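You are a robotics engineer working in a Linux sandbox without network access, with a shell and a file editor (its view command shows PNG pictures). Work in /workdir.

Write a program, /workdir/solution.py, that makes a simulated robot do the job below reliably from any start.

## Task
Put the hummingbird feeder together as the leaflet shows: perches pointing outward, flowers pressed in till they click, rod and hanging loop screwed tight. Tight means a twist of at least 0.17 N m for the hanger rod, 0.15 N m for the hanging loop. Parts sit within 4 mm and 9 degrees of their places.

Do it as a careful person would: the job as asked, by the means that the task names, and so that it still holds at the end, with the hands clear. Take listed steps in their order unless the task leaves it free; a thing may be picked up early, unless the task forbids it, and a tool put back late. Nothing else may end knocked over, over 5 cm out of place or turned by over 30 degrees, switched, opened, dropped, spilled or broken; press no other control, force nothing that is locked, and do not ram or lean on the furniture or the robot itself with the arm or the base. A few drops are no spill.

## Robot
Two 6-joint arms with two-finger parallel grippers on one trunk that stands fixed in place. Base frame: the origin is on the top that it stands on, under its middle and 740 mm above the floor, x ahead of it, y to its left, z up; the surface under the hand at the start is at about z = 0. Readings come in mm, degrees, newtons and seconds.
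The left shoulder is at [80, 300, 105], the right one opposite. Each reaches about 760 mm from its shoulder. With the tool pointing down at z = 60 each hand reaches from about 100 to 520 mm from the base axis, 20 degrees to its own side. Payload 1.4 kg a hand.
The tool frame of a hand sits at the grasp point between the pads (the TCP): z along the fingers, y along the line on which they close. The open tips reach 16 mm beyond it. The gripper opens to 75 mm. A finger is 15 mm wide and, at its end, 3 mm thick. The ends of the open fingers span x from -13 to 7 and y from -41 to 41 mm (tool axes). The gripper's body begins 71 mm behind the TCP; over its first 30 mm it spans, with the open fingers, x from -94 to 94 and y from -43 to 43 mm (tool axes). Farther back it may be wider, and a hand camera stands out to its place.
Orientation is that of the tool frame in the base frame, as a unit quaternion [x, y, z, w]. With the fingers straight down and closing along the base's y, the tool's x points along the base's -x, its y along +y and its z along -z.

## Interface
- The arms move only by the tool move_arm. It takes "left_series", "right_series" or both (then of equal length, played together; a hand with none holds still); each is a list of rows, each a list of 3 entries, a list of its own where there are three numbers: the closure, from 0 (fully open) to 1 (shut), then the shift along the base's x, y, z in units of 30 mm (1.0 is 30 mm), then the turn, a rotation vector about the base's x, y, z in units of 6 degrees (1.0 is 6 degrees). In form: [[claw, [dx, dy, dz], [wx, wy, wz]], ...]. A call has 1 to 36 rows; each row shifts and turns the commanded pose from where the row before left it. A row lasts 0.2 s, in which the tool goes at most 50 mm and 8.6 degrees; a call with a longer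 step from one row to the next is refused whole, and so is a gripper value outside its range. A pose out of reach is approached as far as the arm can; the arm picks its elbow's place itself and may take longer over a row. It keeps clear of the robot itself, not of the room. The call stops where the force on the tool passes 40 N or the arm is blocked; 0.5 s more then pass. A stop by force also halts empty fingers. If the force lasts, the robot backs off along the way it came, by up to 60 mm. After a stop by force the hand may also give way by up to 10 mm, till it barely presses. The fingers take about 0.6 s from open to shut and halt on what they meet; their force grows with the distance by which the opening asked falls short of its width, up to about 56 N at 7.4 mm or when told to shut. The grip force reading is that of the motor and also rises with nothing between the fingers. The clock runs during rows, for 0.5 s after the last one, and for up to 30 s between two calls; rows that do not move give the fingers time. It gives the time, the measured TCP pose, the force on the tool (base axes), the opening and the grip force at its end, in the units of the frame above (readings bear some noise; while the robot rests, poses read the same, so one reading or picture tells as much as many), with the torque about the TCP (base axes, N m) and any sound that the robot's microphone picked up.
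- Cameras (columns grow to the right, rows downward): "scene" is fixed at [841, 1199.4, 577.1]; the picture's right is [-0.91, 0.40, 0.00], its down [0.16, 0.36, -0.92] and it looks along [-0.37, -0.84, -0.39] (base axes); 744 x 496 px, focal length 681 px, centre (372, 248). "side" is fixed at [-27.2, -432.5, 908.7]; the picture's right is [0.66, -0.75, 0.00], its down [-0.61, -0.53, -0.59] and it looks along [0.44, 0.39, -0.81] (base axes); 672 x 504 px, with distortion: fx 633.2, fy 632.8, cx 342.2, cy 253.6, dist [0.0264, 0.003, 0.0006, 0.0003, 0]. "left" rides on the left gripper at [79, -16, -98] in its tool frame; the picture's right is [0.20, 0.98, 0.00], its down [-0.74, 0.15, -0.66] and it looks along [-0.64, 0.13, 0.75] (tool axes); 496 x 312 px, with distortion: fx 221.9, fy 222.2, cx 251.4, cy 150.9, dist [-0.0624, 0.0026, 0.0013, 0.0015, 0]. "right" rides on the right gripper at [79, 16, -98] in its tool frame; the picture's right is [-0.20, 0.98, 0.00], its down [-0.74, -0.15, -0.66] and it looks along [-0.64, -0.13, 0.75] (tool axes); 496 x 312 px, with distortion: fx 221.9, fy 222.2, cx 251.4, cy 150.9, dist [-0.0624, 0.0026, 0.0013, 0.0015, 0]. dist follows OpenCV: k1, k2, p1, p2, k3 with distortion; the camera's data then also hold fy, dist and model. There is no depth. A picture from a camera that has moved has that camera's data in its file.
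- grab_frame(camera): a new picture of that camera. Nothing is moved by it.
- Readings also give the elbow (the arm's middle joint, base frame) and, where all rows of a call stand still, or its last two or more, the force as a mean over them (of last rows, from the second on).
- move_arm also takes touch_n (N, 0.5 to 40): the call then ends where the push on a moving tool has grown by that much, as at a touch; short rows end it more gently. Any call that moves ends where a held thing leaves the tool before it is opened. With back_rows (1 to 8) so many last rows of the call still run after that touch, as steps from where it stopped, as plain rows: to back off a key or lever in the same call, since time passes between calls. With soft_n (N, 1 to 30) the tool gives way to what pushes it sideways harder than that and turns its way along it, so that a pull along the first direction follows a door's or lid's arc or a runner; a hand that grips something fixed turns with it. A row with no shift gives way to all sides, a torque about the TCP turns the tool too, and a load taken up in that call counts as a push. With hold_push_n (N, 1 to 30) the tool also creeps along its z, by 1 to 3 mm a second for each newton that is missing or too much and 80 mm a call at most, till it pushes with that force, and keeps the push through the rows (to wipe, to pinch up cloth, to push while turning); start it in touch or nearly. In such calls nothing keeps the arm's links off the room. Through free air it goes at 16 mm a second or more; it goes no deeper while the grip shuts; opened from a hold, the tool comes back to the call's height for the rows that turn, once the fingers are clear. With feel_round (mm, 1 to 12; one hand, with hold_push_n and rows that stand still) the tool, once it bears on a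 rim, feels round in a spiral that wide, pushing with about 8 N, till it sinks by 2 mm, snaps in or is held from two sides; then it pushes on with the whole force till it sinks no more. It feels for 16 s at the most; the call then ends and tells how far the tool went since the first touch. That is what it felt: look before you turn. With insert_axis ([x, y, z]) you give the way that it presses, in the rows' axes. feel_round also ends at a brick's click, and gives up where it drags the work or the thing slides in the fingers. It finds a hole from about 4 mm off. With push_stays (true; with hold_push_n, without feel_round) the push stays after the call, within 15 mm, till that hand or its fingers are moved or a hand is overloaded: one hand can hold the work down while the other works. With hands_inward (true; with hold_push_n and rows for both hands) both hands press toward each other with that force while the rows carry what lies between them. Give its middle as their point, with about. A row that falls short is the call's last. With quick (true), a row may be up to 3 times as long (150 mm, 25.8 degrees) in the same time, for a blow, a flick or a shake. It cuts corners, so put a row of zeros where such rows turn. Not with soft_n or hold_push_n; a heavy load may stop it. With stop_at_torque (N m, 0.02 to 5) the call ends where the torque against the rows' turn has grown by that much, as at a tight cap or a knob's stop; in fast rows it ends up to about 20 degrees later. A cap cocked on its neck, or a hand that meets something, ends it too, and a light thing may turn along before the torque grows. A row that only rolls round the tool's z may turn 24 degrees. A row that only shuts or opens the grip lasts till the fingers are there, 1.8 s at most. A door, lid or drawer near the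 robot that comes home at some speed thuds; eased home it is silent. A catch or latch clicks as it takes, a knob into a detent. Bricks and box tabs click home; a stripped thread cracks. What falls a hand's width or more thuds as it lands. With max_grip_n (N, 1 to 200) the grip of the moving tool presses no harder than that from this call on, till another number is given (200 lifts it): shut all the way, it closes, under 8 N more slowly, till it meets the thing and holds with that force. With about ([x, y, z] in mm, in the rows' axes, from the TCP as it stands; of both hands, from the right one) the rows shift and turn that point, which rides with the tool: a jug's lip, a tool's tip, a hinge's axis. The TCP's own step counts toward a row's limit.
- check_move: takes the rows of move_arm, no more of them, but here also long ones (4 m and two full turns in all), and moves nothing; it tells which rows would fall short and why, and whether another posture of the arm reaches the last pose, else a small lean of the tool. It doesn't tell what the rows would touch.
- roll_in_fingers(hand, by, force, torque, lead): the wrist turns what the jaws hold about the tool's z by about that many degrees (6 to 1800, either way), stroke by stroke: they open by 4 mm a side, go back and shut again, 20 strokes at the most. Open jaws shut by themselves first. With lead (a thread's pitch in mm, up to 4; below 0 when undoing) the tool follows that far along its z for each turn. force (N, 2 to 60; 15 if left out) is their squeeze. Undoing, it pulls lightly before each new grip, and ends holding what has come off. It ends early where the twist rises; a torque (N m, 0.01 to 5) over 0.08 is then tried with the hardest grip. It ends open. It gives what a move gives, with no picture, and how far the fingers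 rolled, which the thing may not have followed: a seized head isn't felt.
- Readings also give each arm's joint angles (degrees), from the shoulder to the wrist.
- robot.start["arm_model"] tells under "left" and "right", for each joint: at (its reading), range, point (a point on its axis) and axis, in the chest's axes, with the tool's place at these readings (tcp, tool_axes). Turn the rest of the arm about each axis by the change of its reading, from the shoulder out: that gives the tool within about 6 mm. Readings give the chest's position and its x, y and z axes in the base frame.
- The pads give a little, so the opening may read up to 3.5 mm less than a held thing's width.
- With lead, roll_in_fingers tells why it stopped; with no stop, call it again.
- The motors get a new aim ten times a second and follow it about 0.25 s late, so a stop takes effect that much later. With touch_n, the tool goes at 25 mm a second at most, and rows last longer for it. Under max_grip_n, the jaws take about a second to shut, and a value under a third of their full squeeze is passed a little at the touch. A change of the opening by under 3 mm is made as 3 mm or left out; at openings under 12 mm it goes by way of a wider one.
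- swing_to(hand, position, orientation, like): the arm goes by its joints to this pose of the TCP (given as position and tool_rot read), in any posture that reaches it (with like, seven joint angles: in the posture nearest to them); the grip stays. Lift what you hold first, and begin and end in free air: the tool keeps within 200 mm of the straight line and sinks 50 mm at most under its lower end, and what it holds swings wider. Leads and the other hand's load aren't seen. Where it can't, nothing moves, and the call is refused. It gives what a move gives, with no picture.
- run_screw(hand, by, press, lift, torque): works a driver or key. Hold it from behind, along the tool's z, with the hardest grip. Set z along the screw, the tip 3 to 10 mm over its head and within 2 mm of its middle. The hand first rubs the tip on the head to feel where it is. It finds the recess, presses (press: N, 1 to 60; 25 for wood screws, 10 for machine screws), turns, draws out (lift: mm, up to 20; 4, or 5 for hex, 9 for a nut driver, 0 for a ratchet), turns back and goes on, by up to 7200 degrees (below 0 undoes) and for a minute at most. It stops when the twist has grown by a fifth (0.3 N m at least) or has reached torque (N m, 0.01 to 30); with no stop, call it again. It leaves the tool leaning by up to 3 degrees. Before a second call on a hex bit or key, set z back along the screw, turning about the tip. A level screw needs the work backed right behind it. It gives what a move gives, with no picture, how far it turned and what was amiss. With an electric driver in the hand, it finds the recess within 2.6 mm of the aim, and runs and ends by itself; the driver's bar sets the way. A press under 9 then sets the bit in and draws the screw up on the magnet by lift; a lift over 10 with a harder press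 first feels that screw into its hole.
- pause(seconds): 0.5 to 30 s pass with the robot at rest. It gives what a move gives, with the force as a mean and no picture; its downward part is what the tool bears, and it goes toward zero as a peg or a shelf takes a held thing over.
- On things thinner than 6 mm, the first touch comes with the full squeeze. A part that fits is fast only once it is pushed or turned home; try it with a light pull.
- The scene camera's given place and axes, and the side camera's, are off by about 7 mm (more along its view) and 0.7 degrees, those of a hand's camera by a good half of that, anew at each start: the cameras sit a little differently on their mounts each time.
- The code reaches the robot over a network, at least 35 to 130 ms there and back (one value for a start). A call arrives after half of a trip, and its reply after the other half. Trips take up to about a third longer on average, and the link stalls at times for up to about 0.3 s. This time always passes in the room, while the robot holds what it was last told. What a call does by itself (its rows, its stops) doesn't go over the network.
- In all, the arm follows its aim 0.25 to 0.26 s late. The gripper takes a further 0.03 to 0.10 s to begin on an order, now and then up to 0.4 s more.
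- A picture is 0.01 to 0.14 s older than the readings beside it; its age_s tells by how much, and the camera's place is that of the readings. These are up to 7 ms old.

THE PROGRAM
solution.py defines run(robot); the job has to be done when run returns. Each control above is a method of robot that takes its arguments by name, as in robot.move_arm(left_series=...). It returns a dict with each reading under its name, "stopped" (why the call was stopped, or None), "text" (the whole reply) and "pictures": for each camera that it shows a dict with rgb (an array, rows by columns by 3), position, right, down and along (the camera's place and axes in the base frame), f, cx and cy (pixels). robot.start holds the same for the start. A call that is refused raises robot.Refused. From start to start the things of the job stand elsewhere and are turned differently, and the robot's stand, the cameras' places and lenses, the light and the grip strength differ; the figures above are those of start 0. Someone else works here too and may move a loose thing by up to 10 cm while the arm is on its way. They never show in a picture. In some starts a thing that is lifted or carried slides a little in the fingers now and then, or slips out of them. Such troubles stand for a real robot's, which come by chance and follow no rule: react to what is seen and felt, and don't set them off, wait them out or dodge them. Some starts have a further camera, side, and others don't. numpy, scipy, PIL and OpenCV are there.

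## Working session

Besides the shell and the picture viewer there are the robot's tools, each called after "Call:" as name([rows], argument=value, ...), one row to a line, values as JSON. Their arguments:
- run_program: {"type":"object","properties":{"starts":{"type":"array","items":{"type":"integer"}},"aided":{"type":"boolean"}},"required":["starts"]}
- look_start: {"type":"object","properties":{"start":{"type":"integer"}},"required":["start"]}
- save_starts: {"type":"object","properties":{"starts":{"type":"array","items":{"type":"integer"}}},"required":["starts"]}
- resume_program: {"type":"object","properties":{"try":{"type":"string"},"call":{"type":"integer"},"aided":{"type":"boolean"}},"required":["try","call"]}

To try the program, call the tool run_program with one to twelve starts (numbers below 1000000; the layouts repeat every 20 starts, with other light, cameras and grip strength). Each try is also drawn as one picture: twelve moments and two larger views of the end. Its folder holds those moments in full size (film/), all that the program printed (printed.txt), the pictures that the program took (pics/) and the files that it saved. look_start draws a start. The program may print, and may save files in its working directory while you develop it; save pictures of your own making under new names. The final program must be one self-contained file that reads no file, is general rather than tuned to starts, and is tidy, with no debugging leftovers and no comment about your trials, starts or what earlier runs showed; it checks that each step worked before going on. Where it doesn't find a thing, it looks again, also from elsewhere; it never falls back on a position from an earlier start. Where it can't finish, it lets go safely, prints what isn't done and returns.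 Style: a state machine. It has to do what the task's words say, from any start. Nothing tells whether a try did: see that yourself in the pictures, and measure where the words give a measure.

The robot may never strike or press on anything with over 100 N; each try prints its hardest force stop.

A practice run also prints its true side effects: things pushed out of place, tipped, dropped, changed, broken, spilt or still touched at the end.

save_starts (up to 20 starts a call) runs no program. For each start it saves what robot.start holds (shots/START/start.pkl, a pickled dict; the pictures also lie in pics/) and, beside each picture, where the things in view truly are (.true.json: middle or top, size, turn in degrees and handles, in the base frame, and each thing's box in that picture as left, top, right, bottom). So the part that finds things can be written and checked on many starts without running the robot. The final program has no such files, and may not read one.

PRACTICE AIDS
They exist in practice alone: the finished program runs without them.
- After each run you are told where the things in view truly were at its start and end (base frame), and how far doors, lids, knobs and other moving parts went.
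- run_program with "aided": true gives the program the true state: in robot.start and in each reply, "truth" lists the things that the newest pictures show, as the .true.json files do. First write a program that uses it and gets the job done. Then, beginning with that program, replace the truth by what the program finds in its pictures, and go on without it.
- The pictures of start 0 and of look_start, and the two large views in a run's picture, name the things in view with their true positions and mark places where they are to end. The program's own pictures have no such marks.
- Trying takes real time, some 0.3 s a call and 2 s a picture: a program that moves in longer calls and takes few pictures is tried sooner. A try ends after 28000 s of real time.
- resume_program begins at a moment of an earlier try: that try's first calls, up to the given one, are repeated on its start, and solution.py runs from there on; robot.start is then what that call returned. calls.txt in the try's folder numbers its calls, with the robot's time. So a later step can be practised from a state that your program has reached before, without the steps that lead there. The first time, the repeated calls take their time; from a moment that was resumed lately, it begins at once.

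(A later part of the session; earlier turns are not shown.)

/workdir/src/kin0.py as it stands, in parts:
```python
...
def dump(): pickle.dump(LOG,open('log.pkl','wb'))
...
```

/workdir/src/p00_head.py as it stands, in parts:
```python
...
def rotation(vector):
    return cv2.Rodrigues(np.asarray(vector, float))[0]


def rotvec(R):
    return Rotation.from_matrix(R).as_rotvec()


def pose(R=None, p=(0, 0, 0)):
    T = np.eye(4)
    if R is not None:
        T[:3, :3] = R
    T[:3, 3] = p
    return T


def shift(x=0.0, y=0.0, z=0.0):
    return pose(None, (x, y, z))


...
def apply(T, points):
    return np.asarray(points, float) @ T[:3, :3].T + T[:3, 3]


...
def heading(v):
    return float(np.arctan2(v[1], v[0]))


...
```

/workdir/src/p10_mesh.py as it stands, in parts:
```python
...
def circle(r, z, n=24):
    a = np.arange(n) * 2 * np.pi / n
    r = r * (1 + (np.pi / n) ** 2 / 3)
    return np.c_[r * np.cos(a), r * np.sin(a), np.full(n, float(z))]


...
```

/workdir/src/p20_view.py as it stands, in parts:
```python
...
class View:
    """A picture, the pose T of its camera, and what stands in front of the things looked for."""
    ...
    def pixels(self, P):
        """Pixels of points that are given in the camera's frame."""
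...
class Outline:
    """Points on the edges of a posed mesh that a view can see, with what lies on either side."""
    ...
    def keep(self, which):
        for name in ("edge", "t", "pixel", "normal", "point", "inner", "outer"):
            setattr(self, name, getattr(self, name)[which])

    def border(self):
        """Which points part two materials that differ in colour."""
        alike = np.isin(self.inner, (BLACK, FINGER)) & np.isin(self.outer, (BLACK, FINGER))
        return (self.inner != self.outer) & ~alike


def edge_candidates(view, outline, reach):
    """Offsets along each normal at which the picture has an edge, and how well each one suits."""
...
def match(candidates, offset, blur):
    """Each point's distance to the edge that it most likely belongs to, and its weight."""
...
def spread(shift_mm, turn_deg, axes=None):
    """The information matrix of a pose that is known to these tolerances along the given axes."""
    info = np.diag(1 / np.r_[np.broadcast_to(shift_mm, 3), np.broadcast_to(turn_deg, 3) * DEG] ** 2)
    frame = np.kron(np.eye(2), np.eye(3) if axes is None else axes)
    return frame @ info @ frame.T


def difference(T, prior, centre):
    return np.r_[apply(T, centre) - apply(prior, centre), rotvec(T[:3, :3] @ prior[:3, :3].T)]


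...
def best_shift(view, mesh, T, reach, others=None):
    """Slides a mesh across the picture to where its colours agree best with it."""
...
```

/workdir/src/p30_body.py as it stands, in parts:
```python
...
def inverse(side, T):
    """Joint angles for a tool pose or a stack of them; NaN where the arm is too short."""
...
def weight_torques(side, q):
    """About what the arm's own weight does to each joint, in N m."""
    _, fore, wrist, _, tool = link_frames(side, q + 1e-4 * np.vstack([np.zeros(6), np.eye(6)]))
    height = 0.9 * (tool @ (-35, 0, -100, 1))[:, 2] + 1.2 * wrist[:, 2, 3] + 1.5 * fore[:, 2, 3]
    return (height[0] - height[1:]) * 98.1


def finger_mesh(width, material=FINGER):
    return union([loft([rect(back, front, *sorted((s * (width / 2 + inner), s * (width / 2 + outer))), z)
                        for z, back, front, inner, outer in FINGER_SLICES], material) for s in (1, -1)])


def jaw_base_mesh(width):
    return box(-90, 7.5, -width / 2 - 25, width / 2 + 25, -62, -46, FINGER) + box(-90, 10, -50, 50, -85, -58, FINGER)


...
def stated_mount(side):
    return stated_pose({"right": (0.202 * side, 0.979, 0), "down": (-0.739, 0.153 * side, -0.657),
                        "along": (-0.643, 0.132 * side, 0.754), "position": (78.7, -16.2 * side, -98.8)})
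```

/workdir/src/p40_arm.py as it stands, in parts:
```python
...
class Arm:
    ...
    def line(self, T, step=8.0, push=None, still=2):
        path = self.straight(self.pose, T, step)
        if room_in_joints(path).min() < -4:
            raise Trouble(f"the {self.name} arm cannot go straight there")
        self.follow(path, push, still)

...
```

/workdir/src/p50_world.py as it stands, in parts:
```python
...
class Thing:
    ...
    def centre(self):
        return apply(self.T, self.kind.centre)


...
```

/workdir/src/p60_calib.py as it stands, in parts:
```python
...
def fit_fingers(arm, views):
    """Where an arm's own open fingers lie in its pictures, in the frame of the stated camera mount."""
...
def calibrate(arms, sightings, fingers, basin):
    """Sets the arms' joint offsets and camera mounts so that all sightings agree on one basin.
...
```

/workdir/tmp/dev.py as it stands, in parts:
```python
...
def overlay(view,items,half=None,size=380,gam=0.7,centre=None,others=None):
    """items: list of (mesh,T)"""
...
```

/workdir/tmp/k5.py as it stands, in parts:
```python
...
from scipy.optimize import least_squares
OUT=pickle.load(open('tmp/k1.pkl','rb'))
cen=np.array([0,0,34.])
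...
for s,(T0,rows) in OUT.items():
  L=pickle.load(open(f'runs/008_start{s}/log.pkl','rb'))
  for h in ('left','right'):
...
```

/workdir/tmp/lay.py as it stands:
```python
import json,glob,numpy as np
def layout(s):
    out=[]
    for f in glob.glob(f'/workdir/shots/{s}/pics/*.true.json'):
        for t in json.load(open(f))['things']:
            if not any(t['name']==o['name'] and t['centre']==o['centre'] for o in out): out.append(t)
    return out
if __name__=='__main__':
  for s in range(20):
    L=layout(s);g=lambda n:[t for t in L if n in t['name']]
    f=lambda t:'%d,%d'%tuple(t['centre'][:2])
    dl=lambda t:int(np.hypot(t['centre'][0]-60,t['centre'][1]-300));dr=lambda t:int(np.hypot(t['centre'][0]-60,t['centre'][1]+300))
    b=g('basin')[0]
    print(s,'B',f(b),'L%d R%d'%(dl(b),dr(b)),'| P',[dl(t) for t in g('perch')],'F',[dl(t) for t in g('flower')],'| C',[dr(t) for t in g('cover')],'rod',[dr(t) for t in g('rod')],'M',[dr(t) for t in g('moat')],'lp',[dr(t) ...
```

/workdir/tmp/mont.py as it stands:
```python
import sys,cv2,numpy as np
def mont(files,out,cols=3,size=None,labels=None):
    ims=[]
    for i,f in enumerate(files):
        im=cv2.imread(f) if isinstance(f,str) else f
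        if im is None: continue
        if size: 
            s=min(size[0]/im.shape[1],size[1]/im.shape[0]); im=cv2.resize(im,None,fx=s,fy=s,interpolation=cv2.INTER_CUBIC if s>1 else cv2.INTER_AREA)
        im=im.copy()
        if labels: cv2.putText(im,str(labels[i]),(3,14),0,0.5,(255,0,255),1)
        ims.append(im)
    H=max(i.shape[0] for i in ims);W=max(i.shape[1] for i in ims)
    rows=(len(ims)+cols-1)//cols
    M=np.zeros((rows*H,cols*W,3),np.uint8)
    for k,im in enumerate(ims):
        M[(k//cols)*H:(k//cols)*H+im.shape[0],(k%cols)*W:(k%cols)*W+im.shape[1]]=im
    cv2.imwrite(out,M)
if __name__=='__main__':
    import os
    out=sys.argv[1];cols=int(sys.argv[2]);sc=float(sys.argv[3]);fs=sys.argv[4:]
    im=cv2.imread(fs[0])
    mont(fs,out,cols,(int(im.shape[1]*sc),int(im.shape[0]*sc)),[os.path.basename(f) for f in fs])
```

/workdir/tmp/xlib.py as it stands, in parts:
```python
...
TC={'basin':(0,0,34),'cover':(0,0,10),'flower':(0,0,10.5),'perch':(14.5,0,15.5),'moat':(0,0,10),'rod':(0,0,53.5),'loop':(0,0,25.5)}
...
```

```bash
cd /workdir; cat > tmp/plot.py <<'EOF'
import numpy as np,cv2
COL=[(200,0,0),(0,0,220),(0,150,0),(0,140,255),(160,0,160),(120,120,0)]
def plot(series,title='',size=(460,340),dots=True):
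    W,H=size;im=np.full((H,W,3),255,np.uint8)
    X=np.concatenate([np.asarray(s[0],float) for s in series]);Y=np.concatenate([np.asarray(s[1],float) for s in series])
    x0,x1,y0,y1=X.min(),X.max()+1e-9,Y.min(),Y.max()+1e-9
    f=lambda x,y:(int(45+(x-x0)/(x1-x0)*(W-55)),int(H-22-(y-y0)/(y1-y0)*(H-45)))
    for t in np.linspace(0,1,5):
        x,y=x0+t*(x1-x0),y0+t*(y1-y0)
        cv2.line(im,f(x,y0),f(x,y1),(225,)*3);cv2.line(im,f(x0,y),f(x1,y),(225,)*3)
        cv2.putText(im,'%.3g'%x,(f(x,y0)[0]-20,H-6),0,.38,(0,0,0));cv2.putText(im,'%.3g'%y,(1,f(x0,y)[1]+4),0,.38,(0,0,0))
    for k,(x,y) in enumerate(series):
        P=[f(a,b) for a,b in zip(x,y)];cv2.polylines(im,[np.array(P)],False,COL[k%6],1,cv2.LINE_AA)
        if dots:
            for p in P: cv2.circle(im,p,2,COL[k%6],-1)
    cv2.putText(im,title,(50,14),0,.5,(0,0,0));return im
EOF
python3 - <<'EOF'
import sys;sys.path.insert(0,'/workdir/tmp')
from dev import *
from plot import plot
L=pickle.load(open('/workdir/runs/010_start6/l.pkl','rb'))
for l in L[:4]: print((l[1]-l[2])/DEG,l[3])
A=np.array([l[1] for l in L])/DEG;R=np.array([l[2] for l in L])/DEG;K=np.array([l[0] for l in L])
ims=[]
for j in range(6):
    m=K==(1 if j in(2,4) else 0)
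    ims.append(plot([(A[m,j]-A[3,j],R[m,j]-A[3,j])],'joint %d read vs aim'%j,(620,460)))
mont(ims,'/workdir/tmp/a.png',3)
EOF
```

```text
[-0.19  0.68  0.79 -0.84  0.62 -0.43] [ 0.06  0.24  0.95 -0.03  0.05 -0.07]
[-0.18  0.7   0.75 -0.81  0.62 -0.43] [ 0.11  0.12  1.15  0.    0.05 -0.04]
[-0.17  0.71  0.71 -0.78  0.62 -0.52] [ 0.05  0.16  1.08  0.    0.02 -0.04]
[-0.11  0.66  0.72 -0.82  0.52 -0.47] [ 0.3   0.34  1.06  0.    0.04 -0.04]
```

View /workdir/tmp/a.png

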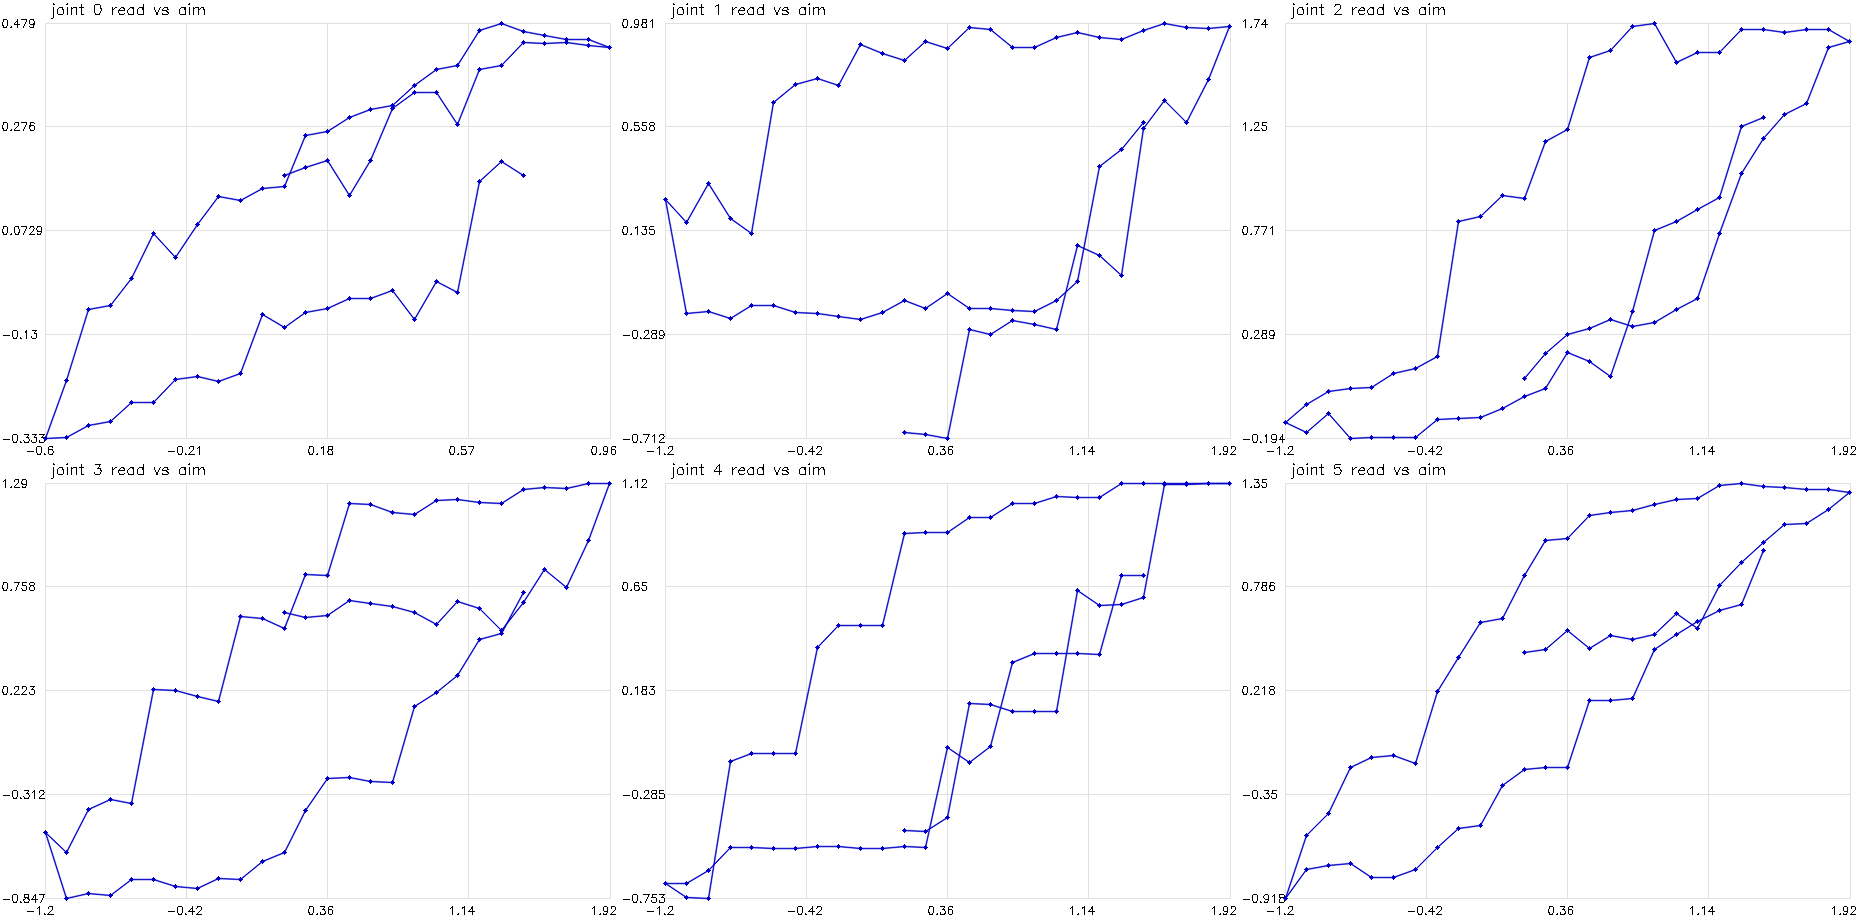

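```bash
cd /workdir; ls runs/009_start6/pics | head -8; cat > tmp/k6.py <<'EOF'
from xlib import *
class FA:
    def __init__(s,n): s.name=n;s.side=SIDES[n];s.mount=stated_mount(s.side);s.offsets=np.zeros(6)
arms={n:FA(n) for n in SIDES}
T0=pose(rz(-179*DEG),(300,-100,0));S=[];V=[];ims=[]
for f in sorted(glob.glob('runs/009_start6/pics/*.png')):
    n=f.split('_')[-1][:-4]
    if n not in arms or '000_' in f: continue
    j=json.load(open(f[:-4]+'.json'));j['rgb']=cv2.imread(f)[:,:,::-1];a=arms[n]
    v=View(j,None,(finger_mesh(75)+jaw_base_mesh(75)).at(inv(a.mount)));v.arm=a;v.opening=75
    q=inverse(a.side,v.T@inv(a.mount));v.bent=q+GIVE*weight_torques(a.side,q);V.append(v)
    ft=fit([v],BASIN.mesh,best_shift(v,BASIN.mesh,T0,36),spread(25,8),reach=16,most=400);S.append((v,v.T,ft))
    print(n,(q/DEG).round(),round(ft.score,2),int(ft.seen),difference(ft.T,T0,BASIN.centre)*np.r_[1,1,1,[57.3]*3],np.sqrt(np.diag(np.linalg.inv(ft.info)))*np.r_[1,1,1,[57.3]*3])
    ims.append(overlay(v,[(BASIN.mesh,ft.T)],size=310))
F={a:fit_fingers(a,V) for a in arms.values()}
for a,f in F.items(): print(f.score,(inv(f.T)@a.mount)[:3,3]-a.mount[:3,3],rotvec(f.T[:3,:3])/DEG,np.sqrt(np.diag(np.linalg.inv(f.info)))*np.r_[1,1,1,[57.3]*3])
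T,m=calibrate(list(arms.values()),S,F,T0);print(T[:2,3],heading(T[:3,0])/DEG,m)
for a in arms.values(): print(a.offsets/DEG,a.mount[:3,3]-stated_mount(a.side)[:3,3])
mont(ims,'tmp/a.png',6)
EOF
python3 tmp/k6.py
```

```text
000_left.json
000_left.png
000_right.json
000_right.png
000_scene.json
000_scene.png
000_side.json
000_side.png
left [-53.  18.  77.  65.  -9.  -6.] 0.77 600 [ 5.33  1.59 -0.76  1.28 -0.46 -1.93] [0.07 0.1  0.15 0.09 0.09 0.07]
left [-40.  39.  60.  77. -43.  41.] 0.63 494 [ 3.96 -2.17 -4.12  2.08 -2.04 -1.6 ] [0.05 0.16 0.14 0.08 0.07 0.07]
left [-29.  39.  68.  75. -47. -99.] 0.85 631 [-3.99  2.58 -5.39  0.06 -0.35 -1.83] [0.08 0.07 0.22 0.13 0.15 0.07]
left [-70.  36.  56.  81.  28. -59.] 0.82 544 [ 7.26  4.02  7.62  1.45 -0.1  -2.22] [0.11 0.04 0.11 0.06 0.07 0.09]
left [-84.  25.  70.  79.  37.  92.] 0.9 586 [ 8.18 -3.16 10.01  1.07 -1.3  -2.24] [0.08 0.07 0.22 0.17 0.19 0.07]
left [ -79.   13.   98.   47.   40. -108.] 0.7 518 [ 9.83  4.25  7.07  1.   -0.74 -1.11] [0.18 0.06 0.13 0.07 0.07 0.08]
left [ -35.   -2.  126.   17.  -31. -100.] 0.93 724 [ 3.98 -0.19 -7.62  1.13 -0.94 -0.77] [0.05 0.07 0.15 0.11 0.11 0.06]
left [-75. -17. 127.  26.  20.  90.] 0.72 444 [ 8.89 -2.09  4.62  0.9  -1.65 -0.29] [0.08 0.19 0.24 0.11 0.1  0.08]
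right [-21. -28. 128.  77.  51.  31.] 0.8 474 [-1.65  3.9  -7.93 -1.57  0.07  1.51] [0.13 0.14 0.27 0.13 0.14 0.09]
right [  10.  -39.  118.   74.   22. -107.] 0.84 431 [ 2.16 -1.31 -7.13 -1.38 -0.64  1.18] [0.09 0.28 0.3  0.12 0.11 0.09]
right [  79.  -17.  114.   78.  -36. -109.] 0.95 511 [ 6.37  3.2   2.37  0.17 -0.28  1.63] [0.08 0.07 0.23 0.17 0.2  0.07]
right [ 76.  -2. 116.  62. -48.  18.] 0.66 509 [ 5.01  2.74  1.32 -0.45  0.26  0.96] [0.17 0.07 0.14 0.07 0.07 0.07]
right [45.  6. 91. 75. -1. -3.] 0.88 567 [ 2.62  1.15 -1.78 -0.19  0.08  1.63] [0.07 0.05 0.16 0.1  0.12 0.07]
right [ 22.  -5. 104.  73.  17. 103.] 0.9 613 [ 3.27  1.77 -3.46 -0.36 -0.33  1.45] [0.07 0.07 0.15 0.18 0.16 0.05]
right [ 59. -37. 139.  39. -25.  81.] 0.78 554 [ 5.91  4.05  2.01 -0.31 -0.12  0.69] [0.16 0.05 0.14 0.07 0.08 0.06]
right [ 61. -52. 153.  34. -16. -68.] 0.75 423 [ 4.88  3.56  1.22 -0.14 -0.64  0.5 ] [0.11 0.18 0.15 0.08 0.07 0.11]
0.9333333333333333 [ 3.18 -2.37 -1.22] [-0.01  0.48  0.23] [0.11 0.16 0.12 0.04 0.07 0.06]
0.9547325102880657 [ 0.17 -2.23 -3.65] [0.08 0.34 0.05] [0.08 0.13 0.1  0.03 0.06 0.05]
[ 303.97 -103.03] -179.56087948944136 [7.63 5.67 4.39 5.97 4.51 5.88 1.08 1.9  3.81 4.07 4.44 6.31 5.11 2.52 3.41 3.55]
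[ 0.75  0.09 -0.08 -1.04 -1.98 -0.72] [ 3.34 -2.5  -1.23]
[-1.75  0.02 -0.28  0.08  1.17  0.52] [ 0.29 -1.96 -3.77]
```

View /workdir/tmp/a.png

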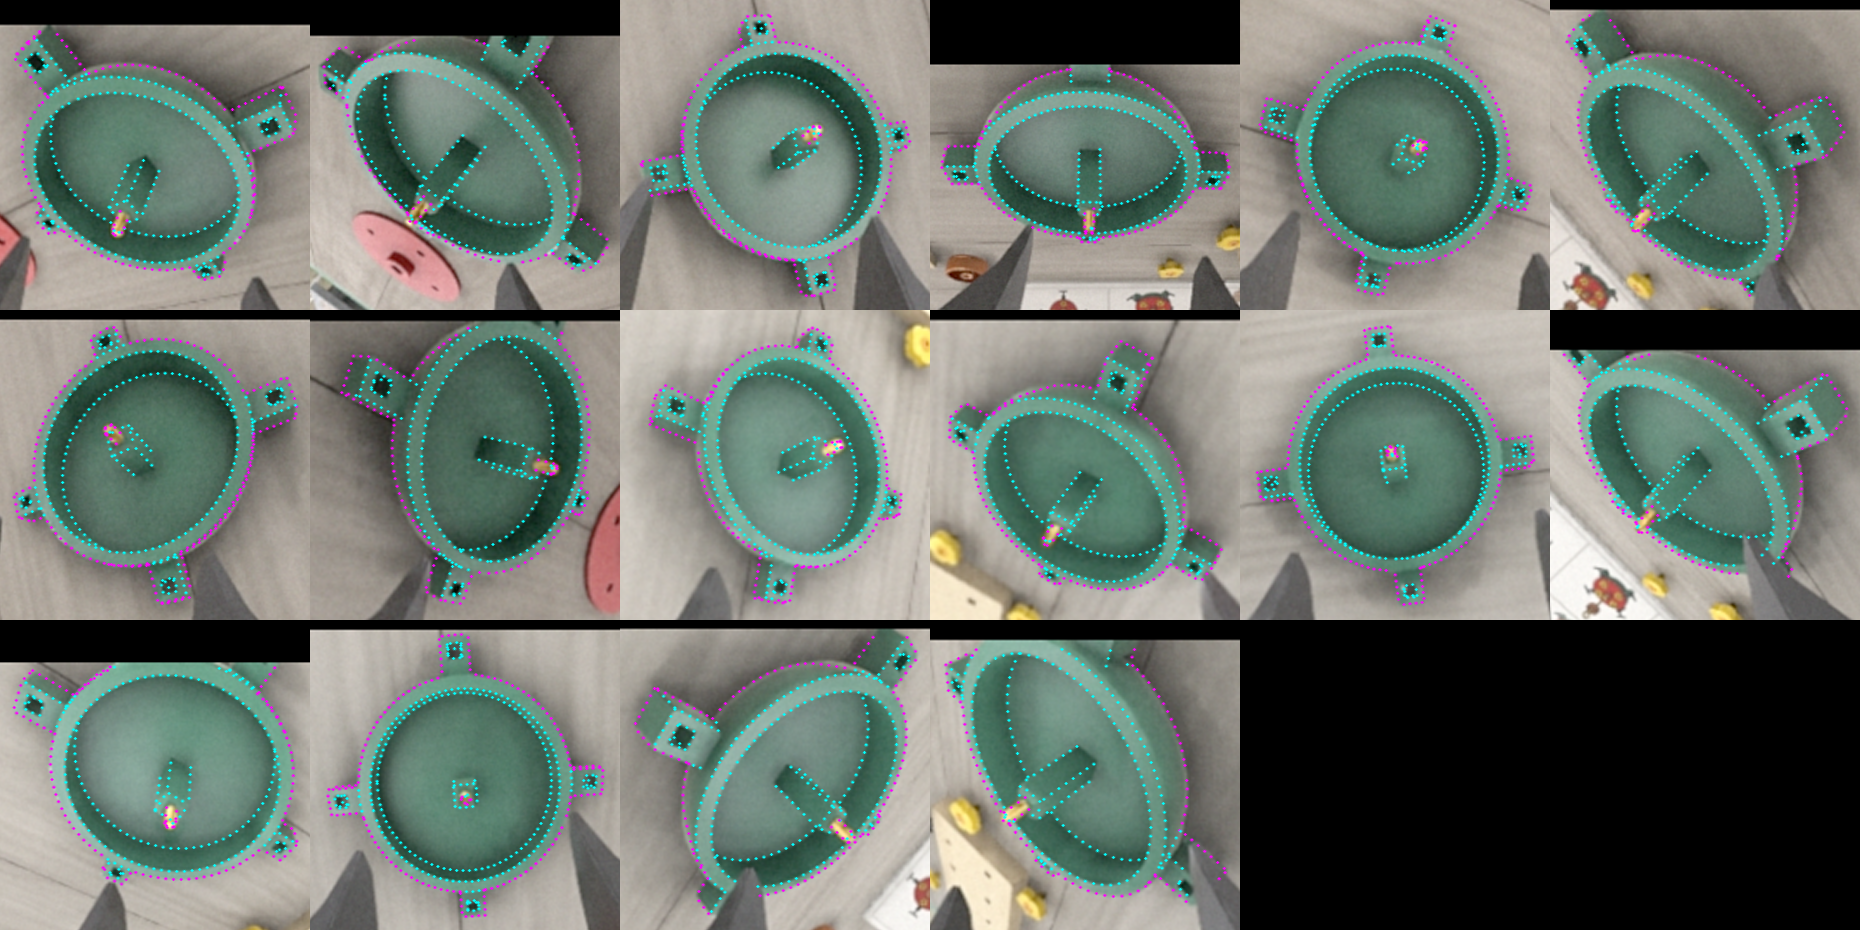

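```bash
cd /workdir; cat > tmp/k7.py <<'EOF'
from xlib import *
sys.path.insert(0,'src');import kin0
OUT=pickle.load(open('tmp/k1.pkl','rb'));DATA={}
for s,(T0,rows) in OUT.items():
    L=[l for l in pickle.load(open(f'runs/008_start{s}/log.pkl','rb')) if l['tag']=='cal'];D=[]
    for l,r in zip(L,rows):
        if r['score']<.6 or r['seen']<250: continue
        sd=SIDES[r['h']];v=View(l['pic'],None,(finger_mesh(75)+jaw_base_mesh(75)).at(inv(stated_mount(sd))))
        T=fit([v],BASIN.mesh,r['B'],spread(25,8),reach=4,most=500).T
        o=Outline(v,BASIN.mesh,T,None,400);miss,w=match(edge_candidates(v,o,2.5),np.zeros(len(o.point)),.7);k=w>.5
        D.append(dict(sd=sd,P=o.point[k],n=o.normal[k],px=(o.pixel+miss[:,None]*o.normal)[k],TC=inv(v.T)@T,q=inverse(sd,r['T']),qc=r['qc'],border=o.border()[k]))
    DATA[s]=(T0,D)
pickle.dump(DATA,open('tmp/k7.pkl','wb'))
EOF
python3 tmp/k7.py; cat > tmp/k8.py <<'EOF'
from xlib import *
DATA=pickle.load(open('tmp/k7.pkl','rb'))
v=View(dict(rgb=np.zeros((312,496,3)),f=221.9,fy=222.2,cx=251.4,cy=150.9,dist=[-0.0624,0.0026,0.0013,0.0015,0]),np.eye(4))
F0,C0,K0=v.focal.copy(),v.centre.copy(),v.dist.copy()
def se3(x): return pose(rotation(x[3:]*DEG),x[:3])
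# intrinsics from the pictures alone (free pose per view)
for s,(T0,D) in DATA.items():
  for sd in (1,-1):
    H=np.zeros((4,4));g=np.zeros(4);rs=[]
    for d in D:
        if d['sd']!=sd: continue
        def r(x):
            v.focal=F0*(1+x[6]/100);v.centre=C0+x[7:9];v.dist=K0+[x[9]/100,0,0,0,0]
            return ((v.pixels(apply(d['TC']@se3(x[:6]),d['P']))-d['px'])*d['n']).sum(1)
        r0=r(np.zeros(10));J=np.stack([(r(e*.01)-r0)/.01 for e in np.eye(10)],1);rs.append(r0.std())
        A=J[:,:6];Pj=J[:,6:]-A@np.linalg.lstsq(A,J[:,6:],rcond=None)[0];H+=Pj.T@Pj;g-=Pj.T@r0
    print(s,sd,np.linalg.solve(H,g),np.sqrt(np.diag(np.linalg.inv(H)))*.4,round(np.mean(rs),2))
EOF
python3 tmp/k8.py
```

```text
0 1 [-0.43 -0.58 -1.12  0.1 ] [0.18 0.24 0.41 0.09] 0.29
0 -1 [-1.16 -0.65 -1.81 -0.09] [0.24 0.31 0.42 0.09] 0.3
4 1 [-0.24 -0.62 -0.06 -0.17] [0.19 0.26 0.42 0.09] 0.3
4 -1 [-0.71 -0.9  -1.49 -0.01] [0.18 0.23 0.31 0.05] 0.3
6 1 [-0.36 -0.35 -0.87  0.03] [0.19 0.24 0.36 0.07] 0.32
6 -1 [-0.49 -0.46 -0.76  0.07] [0.17 0.2  0.36 0.06] 0.31
10 1 [-0.06 -0.74 -0.6   0.14] [0.17 0.25 0.44 0.12] 0.29
10 -1 [-0.68 -0.22 -1.01 -0.07] [0.2  0.3  0.41 0.08] 0.3
15 1 [-0.42 -1.2  -1.14  0.  ] [0.19 0.26 0.47 0.11] 0.32
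15 -1 [-0.46 -0.78 -0.66 -0.07] [0.21 0.25 0.43 0.09] 0.31
35 1 [-0.19 -0.35 -1.47  0.14] [0.18 0.25 0.43 0.1 ] 0.29
35 -1 [-1.02 -0.62 -0.82 -0.16] [0.22 0.27 0.47 0.09] 0.37
```

```bash
cd /workdir; cat > tmp/k9.py <<'EOF'
from xlib import *
import scipy.sparse as sp
DATA=pickle.load(open('tmp/k7.pkl','rb'))
v=View(dict(rgb=np.zeros((312,496,3)),f=221.9,fy=222.2,cx=251.4,cy=150.9,dist=[-0.0624,0.0026,0.0013,0.0015,0]),np.eye(4))
F0,C0,K0=v.focal.copy(),v.centre.copy()-.5,v.dist.copy()
def se3(x): return pose(rotation(x[3:]*DEG),x[:3])
def fkx(side,q,g):
    a,b,c,d,e,f=q
    return shift(60+g[0],300*side+g[1],g[2])@pose(rx(g[3]*DEG)@ry(g[4]*DEG)@rz(a))@shift(20+g[5],g[6],105)@pose(rx(g[7]*DEG)@ry(b))@shift(z=264+g[8])@pose(ry(c))@shift(-60,0,245+g[9])@pose(ry(d))@shift(g[10],0,74+g[11])@pose(rx(-e)@ry(g[12]*DEG)@rz(f))@shift(*WRIST_TO_TCP)
GROUPS=dict(glob=4,basin=3,mount=6,off=6,sag=6,dir=6,gain=6,geo=13,bl=6)
PRI=dict(glob=[1,1,1,1],basin=[.3,.3,.3],mount=[4,4,4,.3,.3,.3],off=[1,.5,.6,2.5,2.5,2.5],sag=[.1,.05,.1,.5,.5,1],dir=[.1]*6,gain=[.5]*6,geo=[2,2,2,.3,.3,1,1,.3,1,1,1,1,.3],bl=[.01,.01,.01,.01,.3,.3])
IDX={};n=0
for k,m in GROUPS.items(): IDX[k]=np.arange(n,n+m);n+=m
def resid(d,T0,x):
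    P={k:x[i] for k,i in IDX.items()};q=d['q']
    dq=P['off']+(GIVE/DEG+P['sag'])*d['G']+(P['dir']-PLAY/DEG)*d['dir']+P['gain']*(q-[0,0,1.7,1,0,0])+P['bl']*np.tanh(d['G']/.05)
    C=fkx(d['sd'],q+dq*DEG,P['geo'])@shift(*P['mount'][:3])@d['X']@pose(rotation(P['mount'][3:]*DEG))
    B=pose(rz(P['basin'][2]*DEG)@T0[:3,:3],T0[:3,3]+[*P['basin'][:2],0])
    g=P['glob'];v.focal=F0*(1+g[0]/100);v.centre=C0
    return ((v.pixels(apply(inv(C)@B,d['P']*(1+np.array([g[1],g[1],g[2]])/100)+[0,0,g[3]]))-d['px'])*d['n']).sum(1)
LIN=[]
for s,(T0,D) in DATA.items():
  for sd in (1,-1):
    DD=[d for d in D if d['sd']==sd]
    for d in DD: d['G']=weight_torques(sd,d['q']);d['dir']=np.tanh((d['qc']-d['q'])/(.1*DEG));d['X']=stated_mount(sd)
    x=np.zeros(n);base=np.r_[IDX['basin'],IDX['mount'],IDX['off']];pri=np.concatenate([PRI[k] for k in GROUPS])
    for it in range(3):
        H=np.zeros((n,n));g=np.zeros(n);c=0;N=0;per=[]
        for d in DD:
            r0=resid(d,T0,x);J=np.zeros((len(r0),n))
            for i in (base if it<2 else range(n)): J[:,i]=(resid(d,T0,x+.01*np.eye(n)[i])-r0)/.01
            # per-view pose noise
            Jv=np.stack([(((v.pixels(apply(d['TC']@se3(e*.01),d['P']))-v.pixels(apply(d['TC'],d['P'])))*d['n']).sum(1))/.01 for e in np.eye(6)],1)
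            w=1/.8**2;A=Jv.T@Jv*w+np.diag(1/np.array([.4,.4,.4,.08,.08,.08])**2);M=np.c_[J,r0];Bm=Jv.T@M*w;S=M.T@M*w-Bm.T@np.linalg.solve(A,Bm)
            floor=r0@r0*w-(Jv.T@r0)@np.linalg.solve(Jv.T@Jv,Jv.T@r0)*w
            H+=S[:n,:n];g-=S[:n,n];c+=S[n,n]-floor
        if it<2: x[base]+=np.linalg.solve((H+np.diag(1/pri**2))[np.ix_(base,base)],(g-x/pri**2)[base])
    LIN.append((s,sd,x,H,g,c,len(DD)))
pickle.dump((LIN,IDX,pri),open('tmp/k9.pkl','wb'))
EOF
time python3 tmp/k9.py; cat > tmp/k10.py <<'EOF'
from xlib import *
LIN,IDX,pri=pickle.load(open('tmp/k9.pkl','rb'))
base=np.r_[IDX['basin'],IDX['mount'],IDX['off']]
def solve(extra,pri=pri):
    X=[];C=[];k=np.r_[base,extra].astype(int)
    for s,sd,x,H,g,c,N in LIN:
        d=np.zeros(len(x));d[k]=np.linalg.solve((H+np.diag(1/pri**2))[np.ix_(k,k)],(g-x/pri**2)[k])
        C.append((c-2*g@d+d@H@d)/N);X.append(x+d)
    return np.array(X),np.array(C)
X,C=solve([]);print('base',C.round(1),C.mean())
for k in ('glob','sag','dir','gain','geo','bl'):
    X,C=solve(IDX[k]);print(k,C.round(1),round(C.mean(),2));print('   each',[round(solve([i])[1].mean(),1) for i in IDX[k]]);print('   mean',X[:,IDX[k]].mean(0),'\n   sd',X[:,IDX[k]].std(0))
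p=pri.copy();p[IDX['basin']]=[.3,.3,.3]
X,C=solve(np.r_[IDX['glob'],IDX['sag'],IDX['dir'],IDX['bl']]);print(C.mean());print(X[:,np.r_[IDX['glob'],IDX['sag'],IDX['dir'],IDX['bl'][4:]]])
EOF
python3 tmp/k10.py
```

```text
base [ 6.   6.2  8.2 47.4 31.2 15.7 22.  12.9 14.5 19.4 12.8 17.8] 17.844642630681285
glob [ 5.5  4.6  6.8 42.2 29.6 14.9 21.8 11.3 13.6 18.3 12.  16.6] 16.44
   each [np.float64(17.6), np.float64(17.2), np.float64(17.6), np.float64(17.7)]
   mean [-0.31 -0.19  0.24 -0.13] 
   sd [0.28 0.94 0.92 2.2 ]
sag [ 5.6  5.6  7.4 32.3 27.8 14.5 15.6 11.8 12.9 16.9 11.7 14.3] 14.71
   each [np.float64(17.8), np.float64(15.8), np.float64(16.9), np.float64(16.9), np.float64(17.3), np.float64(17.7)]
   mean [ 0.   -0.   -0.04 -0.01 -0.13 -0.36] 
   sd [0.   0.07 0.07 0.2  0.51 0.98]
dir [ 5.6  5.9  7.6 43.2 27.5 15.3 21.7 12.8 14.4 19.1 12.  16.1] 16.76
   each [np.float64(17.7), np.float64(17.6), np.float64(17.5), np.float64(17.6), np.float64(17.7), np.float64(17.7)]
   mean [-0.02 -0.01 -0.   -0.    0.    0.01] 
   sd [0.05 0.05 0.04 0.04 0.05 0.05]
gain [ 5.6  5.   7.  26.2 23.3 13.8 12.8 11.8 13.1 15.4 12.  12.7] 13.21
   each [np.float64(17.5), np.float64(15.8), np.float64(16.1), np.float64(17.3), np.float64(17.3), np.float64(17.7)]
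   mean [0.09 0.11 0.1  0.24 0.19 0.  ] 
   sd [0.45 0.68 0.23 0.19 0.17 0.06]
geo [4.4 4.1 3.8 6.6 6.2 3.4 5.6 5.4 4.2 5.8 4.1 4.7] 4.86
   each [np.float64(11.7), np.float64(12.0), np.float64(17.7), np.float64(15.0), np.float64(12.4), np.float64(16.0), np.float64(17.4), np.float64(16.8), np.float64(17.3), np.float64(16.5), np.float64(17.0), np.float64(17.4), np.float64(17.6)]
   mean [ 0.69  0.32 -0.39 -0.02 -0.59 -0.03  0.12  0.03  0.42  0.49 -0.09  0.76 -0.03] 
   sd [6.5  3.03 1.62 0.26 0.41 0.37 0.4  0.13 0.48 0.45 0.33 0.45 0.06]
bl [ 5.8  5.9  7.3 44.1 30.4 15.4 22.4 12.2 14.  19.5 12.2 17.6] 17.24
   each [np.float64(17.8), np.float64(17.8), np.float64(17.8), np.float64(17.8), np.float64(17.4), np.float64(17.7)]
   mean [ 0.   -0.   -0.   -0.    0.04 -0.07] 
   sd [0.   0.   0.   0.   0.11 0.13]
11.28223285129448
[[-0.33 -0.38  0.04  0.29  0.   -0.01 -0.06 -0.17 -0.33  0.05  0.03  0.03 -0.    0.01  0.03  0.03  0.08  0.04]
 [-0.43 -0.53 -0.12 -0.21  0.   -0.01  0.01 -0.14 -0.32  0.13  0.02  0.01 -0.02 -0.01 -0.   -0.04  0.06  0.02]
 [-0.28 -0.33  0.31  1.28  0.    0.01  0.02  0.11 -0.15  0.13  0.02 -0.01 -0.02 -0.    0.08  0.06  0.13 -0.17]
 [-0.1  -2.93 -2.35  5.12  0.    0.16 -0.11 -0.34  0.21  0.23  0.05  0.01 -0.08 -0.04 -0.03 -0.01  0.18  0.17]
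 [-0.12 -0.84 -0.8   2.51  0.    0.05  0.01 -0.03 -0.92  0.    0.06 -0.01  0.03 -0.02  0.1   0.1   0.1  -0.01]
 [-0.68  0.14  0.24  1.68  0.    0.03 -0.12 -0.21 -0.4  -0.07 -0.02  0.    0.01  0.02 -0.   -0.04  0.07 -0.11]
 [-0.5   0.64  1.15 -2.24  0.   -0.1   0.04  0.18 -0.39  0.02 -0.01 -0.01 -0.01 -0.    0.04 -0.03  0.07  0.01]
 [-0.69 -0.35  0.74  1.54  0.    0.01 -0.13 -0.2  -0.48 -0.07 -0.01 -0.    0.    0.    0.02 -0.01  0.14  0.01]
 [-0.33 -0.15  0.4   1.1   0.   -0.02 -0.08  0.25 -0.77  0.12  0.01  0.02  0.01  0.01  0.03  0.02  0.14 -0.18]
 [-0.46  1.07  1.54 -2.37  0.   -0.09 -0.06 -0.23 -1.    0.04 -0.02 -0.02 -0.03 -0.04 -0.04 -0.03  0.03 -0.09]
 [-0.08  0.08  0.81  0.8   0.   -0.   -0.06  0.12 -0.66  0.05 -0.04 -0.01  0.01 -0.01 -0.01  0.01  0.1  -0.17]
 [-0.45  0.86  0.77 -2.37  0.   -0.1  -0.05 -0.08 -0.94 -0.01 -0.11  0.01  0.02  0.01 -0.07  0.03  0.03 -0.08]]
real	0m4.573s
user	0m4.714s
sys	0m0.040s
```

```bash
cd /workdir; cat >> tmp/k10.py <<'EOF'
print()
p=pri.copy();p[IDX['geo'][:5]]=[10,10,10,1,1]
for ks in ([0,1],[0,1,2],[3,4],[0,1,3,4],[0,1,2,3,4]):
    X,C=solve(IDX['geo'][ks],p);print(ks,C.round(1),C.mean())
for l,x in zip(LIN,X): print(l[0],l[1],x[IDX['geo'][:5]],x[IDX['off']],DATA[l[0]][0][:2,3]) if (DATA:=pickle.load(open('tmp/k7.pkl','rb'))) else 0
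EOF
python3 tmp/k10.py | tail -18
```

```text
[0, 1] [ 5.6  6.1  7.9  9.  28.5 15.1  8.5 11.1 14.4 11.3 12.6  9.4] 11.631480199806257
[0, 1, 2] [ 5.6  6.1  7.2  7.8 27.6 15.1  6.4 11.1 13.5 11.2 12.2  9.4] 11.100472094596938
[3, 4] [ 4.9  5.8  5.1 43.5  9.7  3.6 19.5  7.5  5.6 15.2  4.9 13.9] 11.600045880636294
[0, 1, 3, 4] [4.7 5.8 4.6 7.9 7.4 3.6 7.6 6.2 5.  6.  4.4 5. ] 5.673090352812657
[0, 1, 2, 3, 4] [4.7 5.8 3.9 6.7 7.3 3.6 6.1 6.1 4.8 5.9 4.3 5. ] 5.328154178027181
0 1 [-1.26  0.2  -0.45  0.08 -0.35] [-0.26 -0.14 -0.41 -0.19  1.29 -2.74] [428.  37.]
0 -1 [ 3.32 -4.5   0.52  0.04 -0.19] [ 0.19 -0.11 -0.16  0.82 -0.21  3.77] [428.  37.]
4 1 [ 1.06  1.98 -2.92  0.12 -0.65] [-0.26  0.19 -1.03  0.74  1.   -3.45] [324. -87.]
4 -1 [-22.72  -0.4    4.01  -0.29  -0.18] [ 0.2  -0.09 -0.37 -5.54 -1.4   2.58] [324. -87.]
6 1 [-3.15  3.62  0.97  0.08 -1.38] [ 0.78  0.88  0.22 -1.6  -2.11 -1.7 ] [ 300. -100.]
6 -1 [ 3.87 -4.9  -0.01 -0.37 -1.47] [ 0.06  0.52  0.49 -0.57  1.23  2.08] [ 300. -100.]
10 1 [14.54 -0.38 -4.84  0.24  0.04] [ 0.15 -0.54 -0.66  4.39  0.17  1.13] [400.   0.]
10 -1 [-0.87 -3.3  -1.12 -0.25 -0.7 ] [-0.66  0.1  -0.29 -0.43  2.34 -0.04] [400.   0.]
15 1 [ 8.42  4.45 -1.9   0.37 -0.87] [ 0.08  0.25 -0.24  1.6  -1.18 -0.12] [369. -38.]
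15 -1 [ 8.18  4.04 -1.07 -0.37 -0.58] [ 0.8  -0.02 -0.18  1.86 -3.59  1.28] [369. -38.]
35 1 [ 7.59  4.21 -1.04  0.32 -0.82] [ 0.17  0.27 -0.2   1.5  -1.16 -0.03] [369. -38.]
35 -1 [ 7.56  4.11 -0.01 -0.37 -0.56] [ 0.77  0.02  0.01  1.62 -3.63  1.15] [369. -38.]
```

```bash
cd /workdir; cat > tmp/k11.py <<'EOF'
from xlib import *
LIN,IDX,pri=pickle.load(open('tmp/k9.pkl','rb'))
pri[IDX['geo'][:5]]=[15,15,15,1,1]
loc=np.r_[IDX['basin'],IDX['mount'],IDX['off'],IDX['geo'][:5]]
def solve(gl,lx=[]):
    lo=np.r_[loc,lx].astype(int);gl=np.array(gl,int);Hg=np.diag(1/(3*pri[gl])**2);gg=np.zeros(len(gl));keep=[]
    for s,sd,x,H,g,c,N in LIN:
        A=np.linalg.inv((H+np.diag(1/pri**2))[np.ix_(lo,lo)]);B=H[np.ix_(lo,gl)];ga=(g-x/pri**2)[lo]
        Hg+=H[np.ix_(gl,gl)]-B.T@A@B;gg+=g[gl]-B.T@A@ga;keep.append((A,B,ga))
    dg=np.linalg.solve(Hg,gg) if len(gl) else np.zeros(0);C=[];X=[]
    for (s,sd,x,H,g,c,N),(A,B,ga) in zip(LIN,keep):
        d=np.zeros(len(x));d[gl]=dg;d[lo]=A@(ga-B@dg);C.append((c-2*g@d+d@H@d)/N);X.append(x+d)
    return dg,np.sqrt(np.diag(np.linalg.inv(Hg))),np.array(C),np.array(X)
print(solve([])[2].mean())
for k,i in (('glob',IDX['glob'][[0,2,3]]),('sag',IDX['sag']),('dir',IDX['dir']),('bl',IDX['bl']),('geo',IDX['geo'][5:]),('gain',IDX['gain'])):
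    dg,sd,C,X=solve(i);print(k,round(C.mean(),2),dg,sd, '| local',round(solve([],i)[2].mean(),2))
G=np.r_[IDX['glob'][[0,2,3]],IDX['sag'],IDX['dir'],IDX['bl'][4:]]
dg,sd,C,X=solve(G);print(C,C.mean());print(dg);print(sd)
print(X[:,np.r_[IDX['geo'][:5],IDX['off']]])
EOF
python3 tmp/k11.py
```

```text
5.327915949480579
glob 5.15 [-0.28  0.35  0.09] [0.05 0.08 2.47] | local 5.08
sag 5.01 [ 0.   -0.   -0.01  0.01  0.47  0.42] [0.3  0.   0.02 0.04 0.08 0.27] | local 4.87
dir 5.28 [-0.02  0.   -0.   -0.   -0.01 -0.01] [0.   0.01 0.   0.   0.01 0.01] | local 4.95
bl 4.76 [ 0.    0.01 -0.   -0.01  0.1   0.02] [0.03 0.02 0.03 0.02 0.01 0.02] | local 4.62
geo 4.98 [-0.82  0.16  0.05  0.85  0.95 -0.15  1.74 -0.02] [0.36 0.12 0.03 0.16 0.24 0.24 0.27 0.03] | local 4.75
gain 5.0 [-0.01  0.08  0.15  0.11 -0.17 -0.01] [0.03 0.04 0.03 0.03 0.04 0.01] | local 4.76
[4.17 4.81 3.08 6.35 6.59 3.08 5.12 3.56 3.71 5.57 3.48 3.55] 4.423168738556279
[-0.38  0.34  0.06  0.   -0.01 -0.02 -0.06  0.07  0.81 -0.01  0.01 -0.   -0.01  0.01 -0.01  0.09 -0.02]
[0.06 0.08 2.47 0.3  0.   0.02 0.04 0.09 1.74 0.   0.01 0.   0.   0.01 0.01 0.01 0.11]
[[ -0.72  -0.43   0.28  -0.06  -0.53  -0.23   0.    -0.07  -0.27   1.27  -2.73]
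 [  4.06  -4.21   0.87   0.12  -0.33   0.21  -0.04   0.07   0.84  -0.21   3.78]
 [  1.76   1.4   -1.75  -0.12  -0.85  -0.29   0.48  -0.66   0.59   1.    -3.48]
 [-22.14   0.41   3.72  -0.16  -0.4    0.14   0.02  -0.24  -5.43  -1.36   2.57]
 [ -2.48   3.49   1.54   0.03  -1.5    0.75   0.98   0.45  -1.63  -2.16  -1.75]
 [  4.07  -4.06  -0.37  -0.24  -1.6   -0.06   0.65   0.46  -0.37   1.27   1.94]
 [ 15.05  -0.58  -3.33   0.08  -0.16   0.13  -0.32  -0.26   4.21   0.16   1.14]
 [ -0.52  -2.98  -0.39  -0.16  -0.85  -0.7    0.25  -0.08  -0.43   2.37  -0.05]
 [  9.52   4.34  -0.75   0.19  -1.09  -0.01   0.51   0.12   1.46  -1.2   -0.19]
 [  8.65   4.38  -1.05  -0.27  -0.72   0.81   0.13  -0.16   2.01  -3.59   1.29]
 [  8.66   3.99   0.05   0.14  -1.03   0.1    0.51   0.17   1.37  -1.17  -0.09]
 [  8.     4.5    0.18  -0.27  -0.71   0.77   0.19   0.07   1.73  -3.62   1.15]]
```

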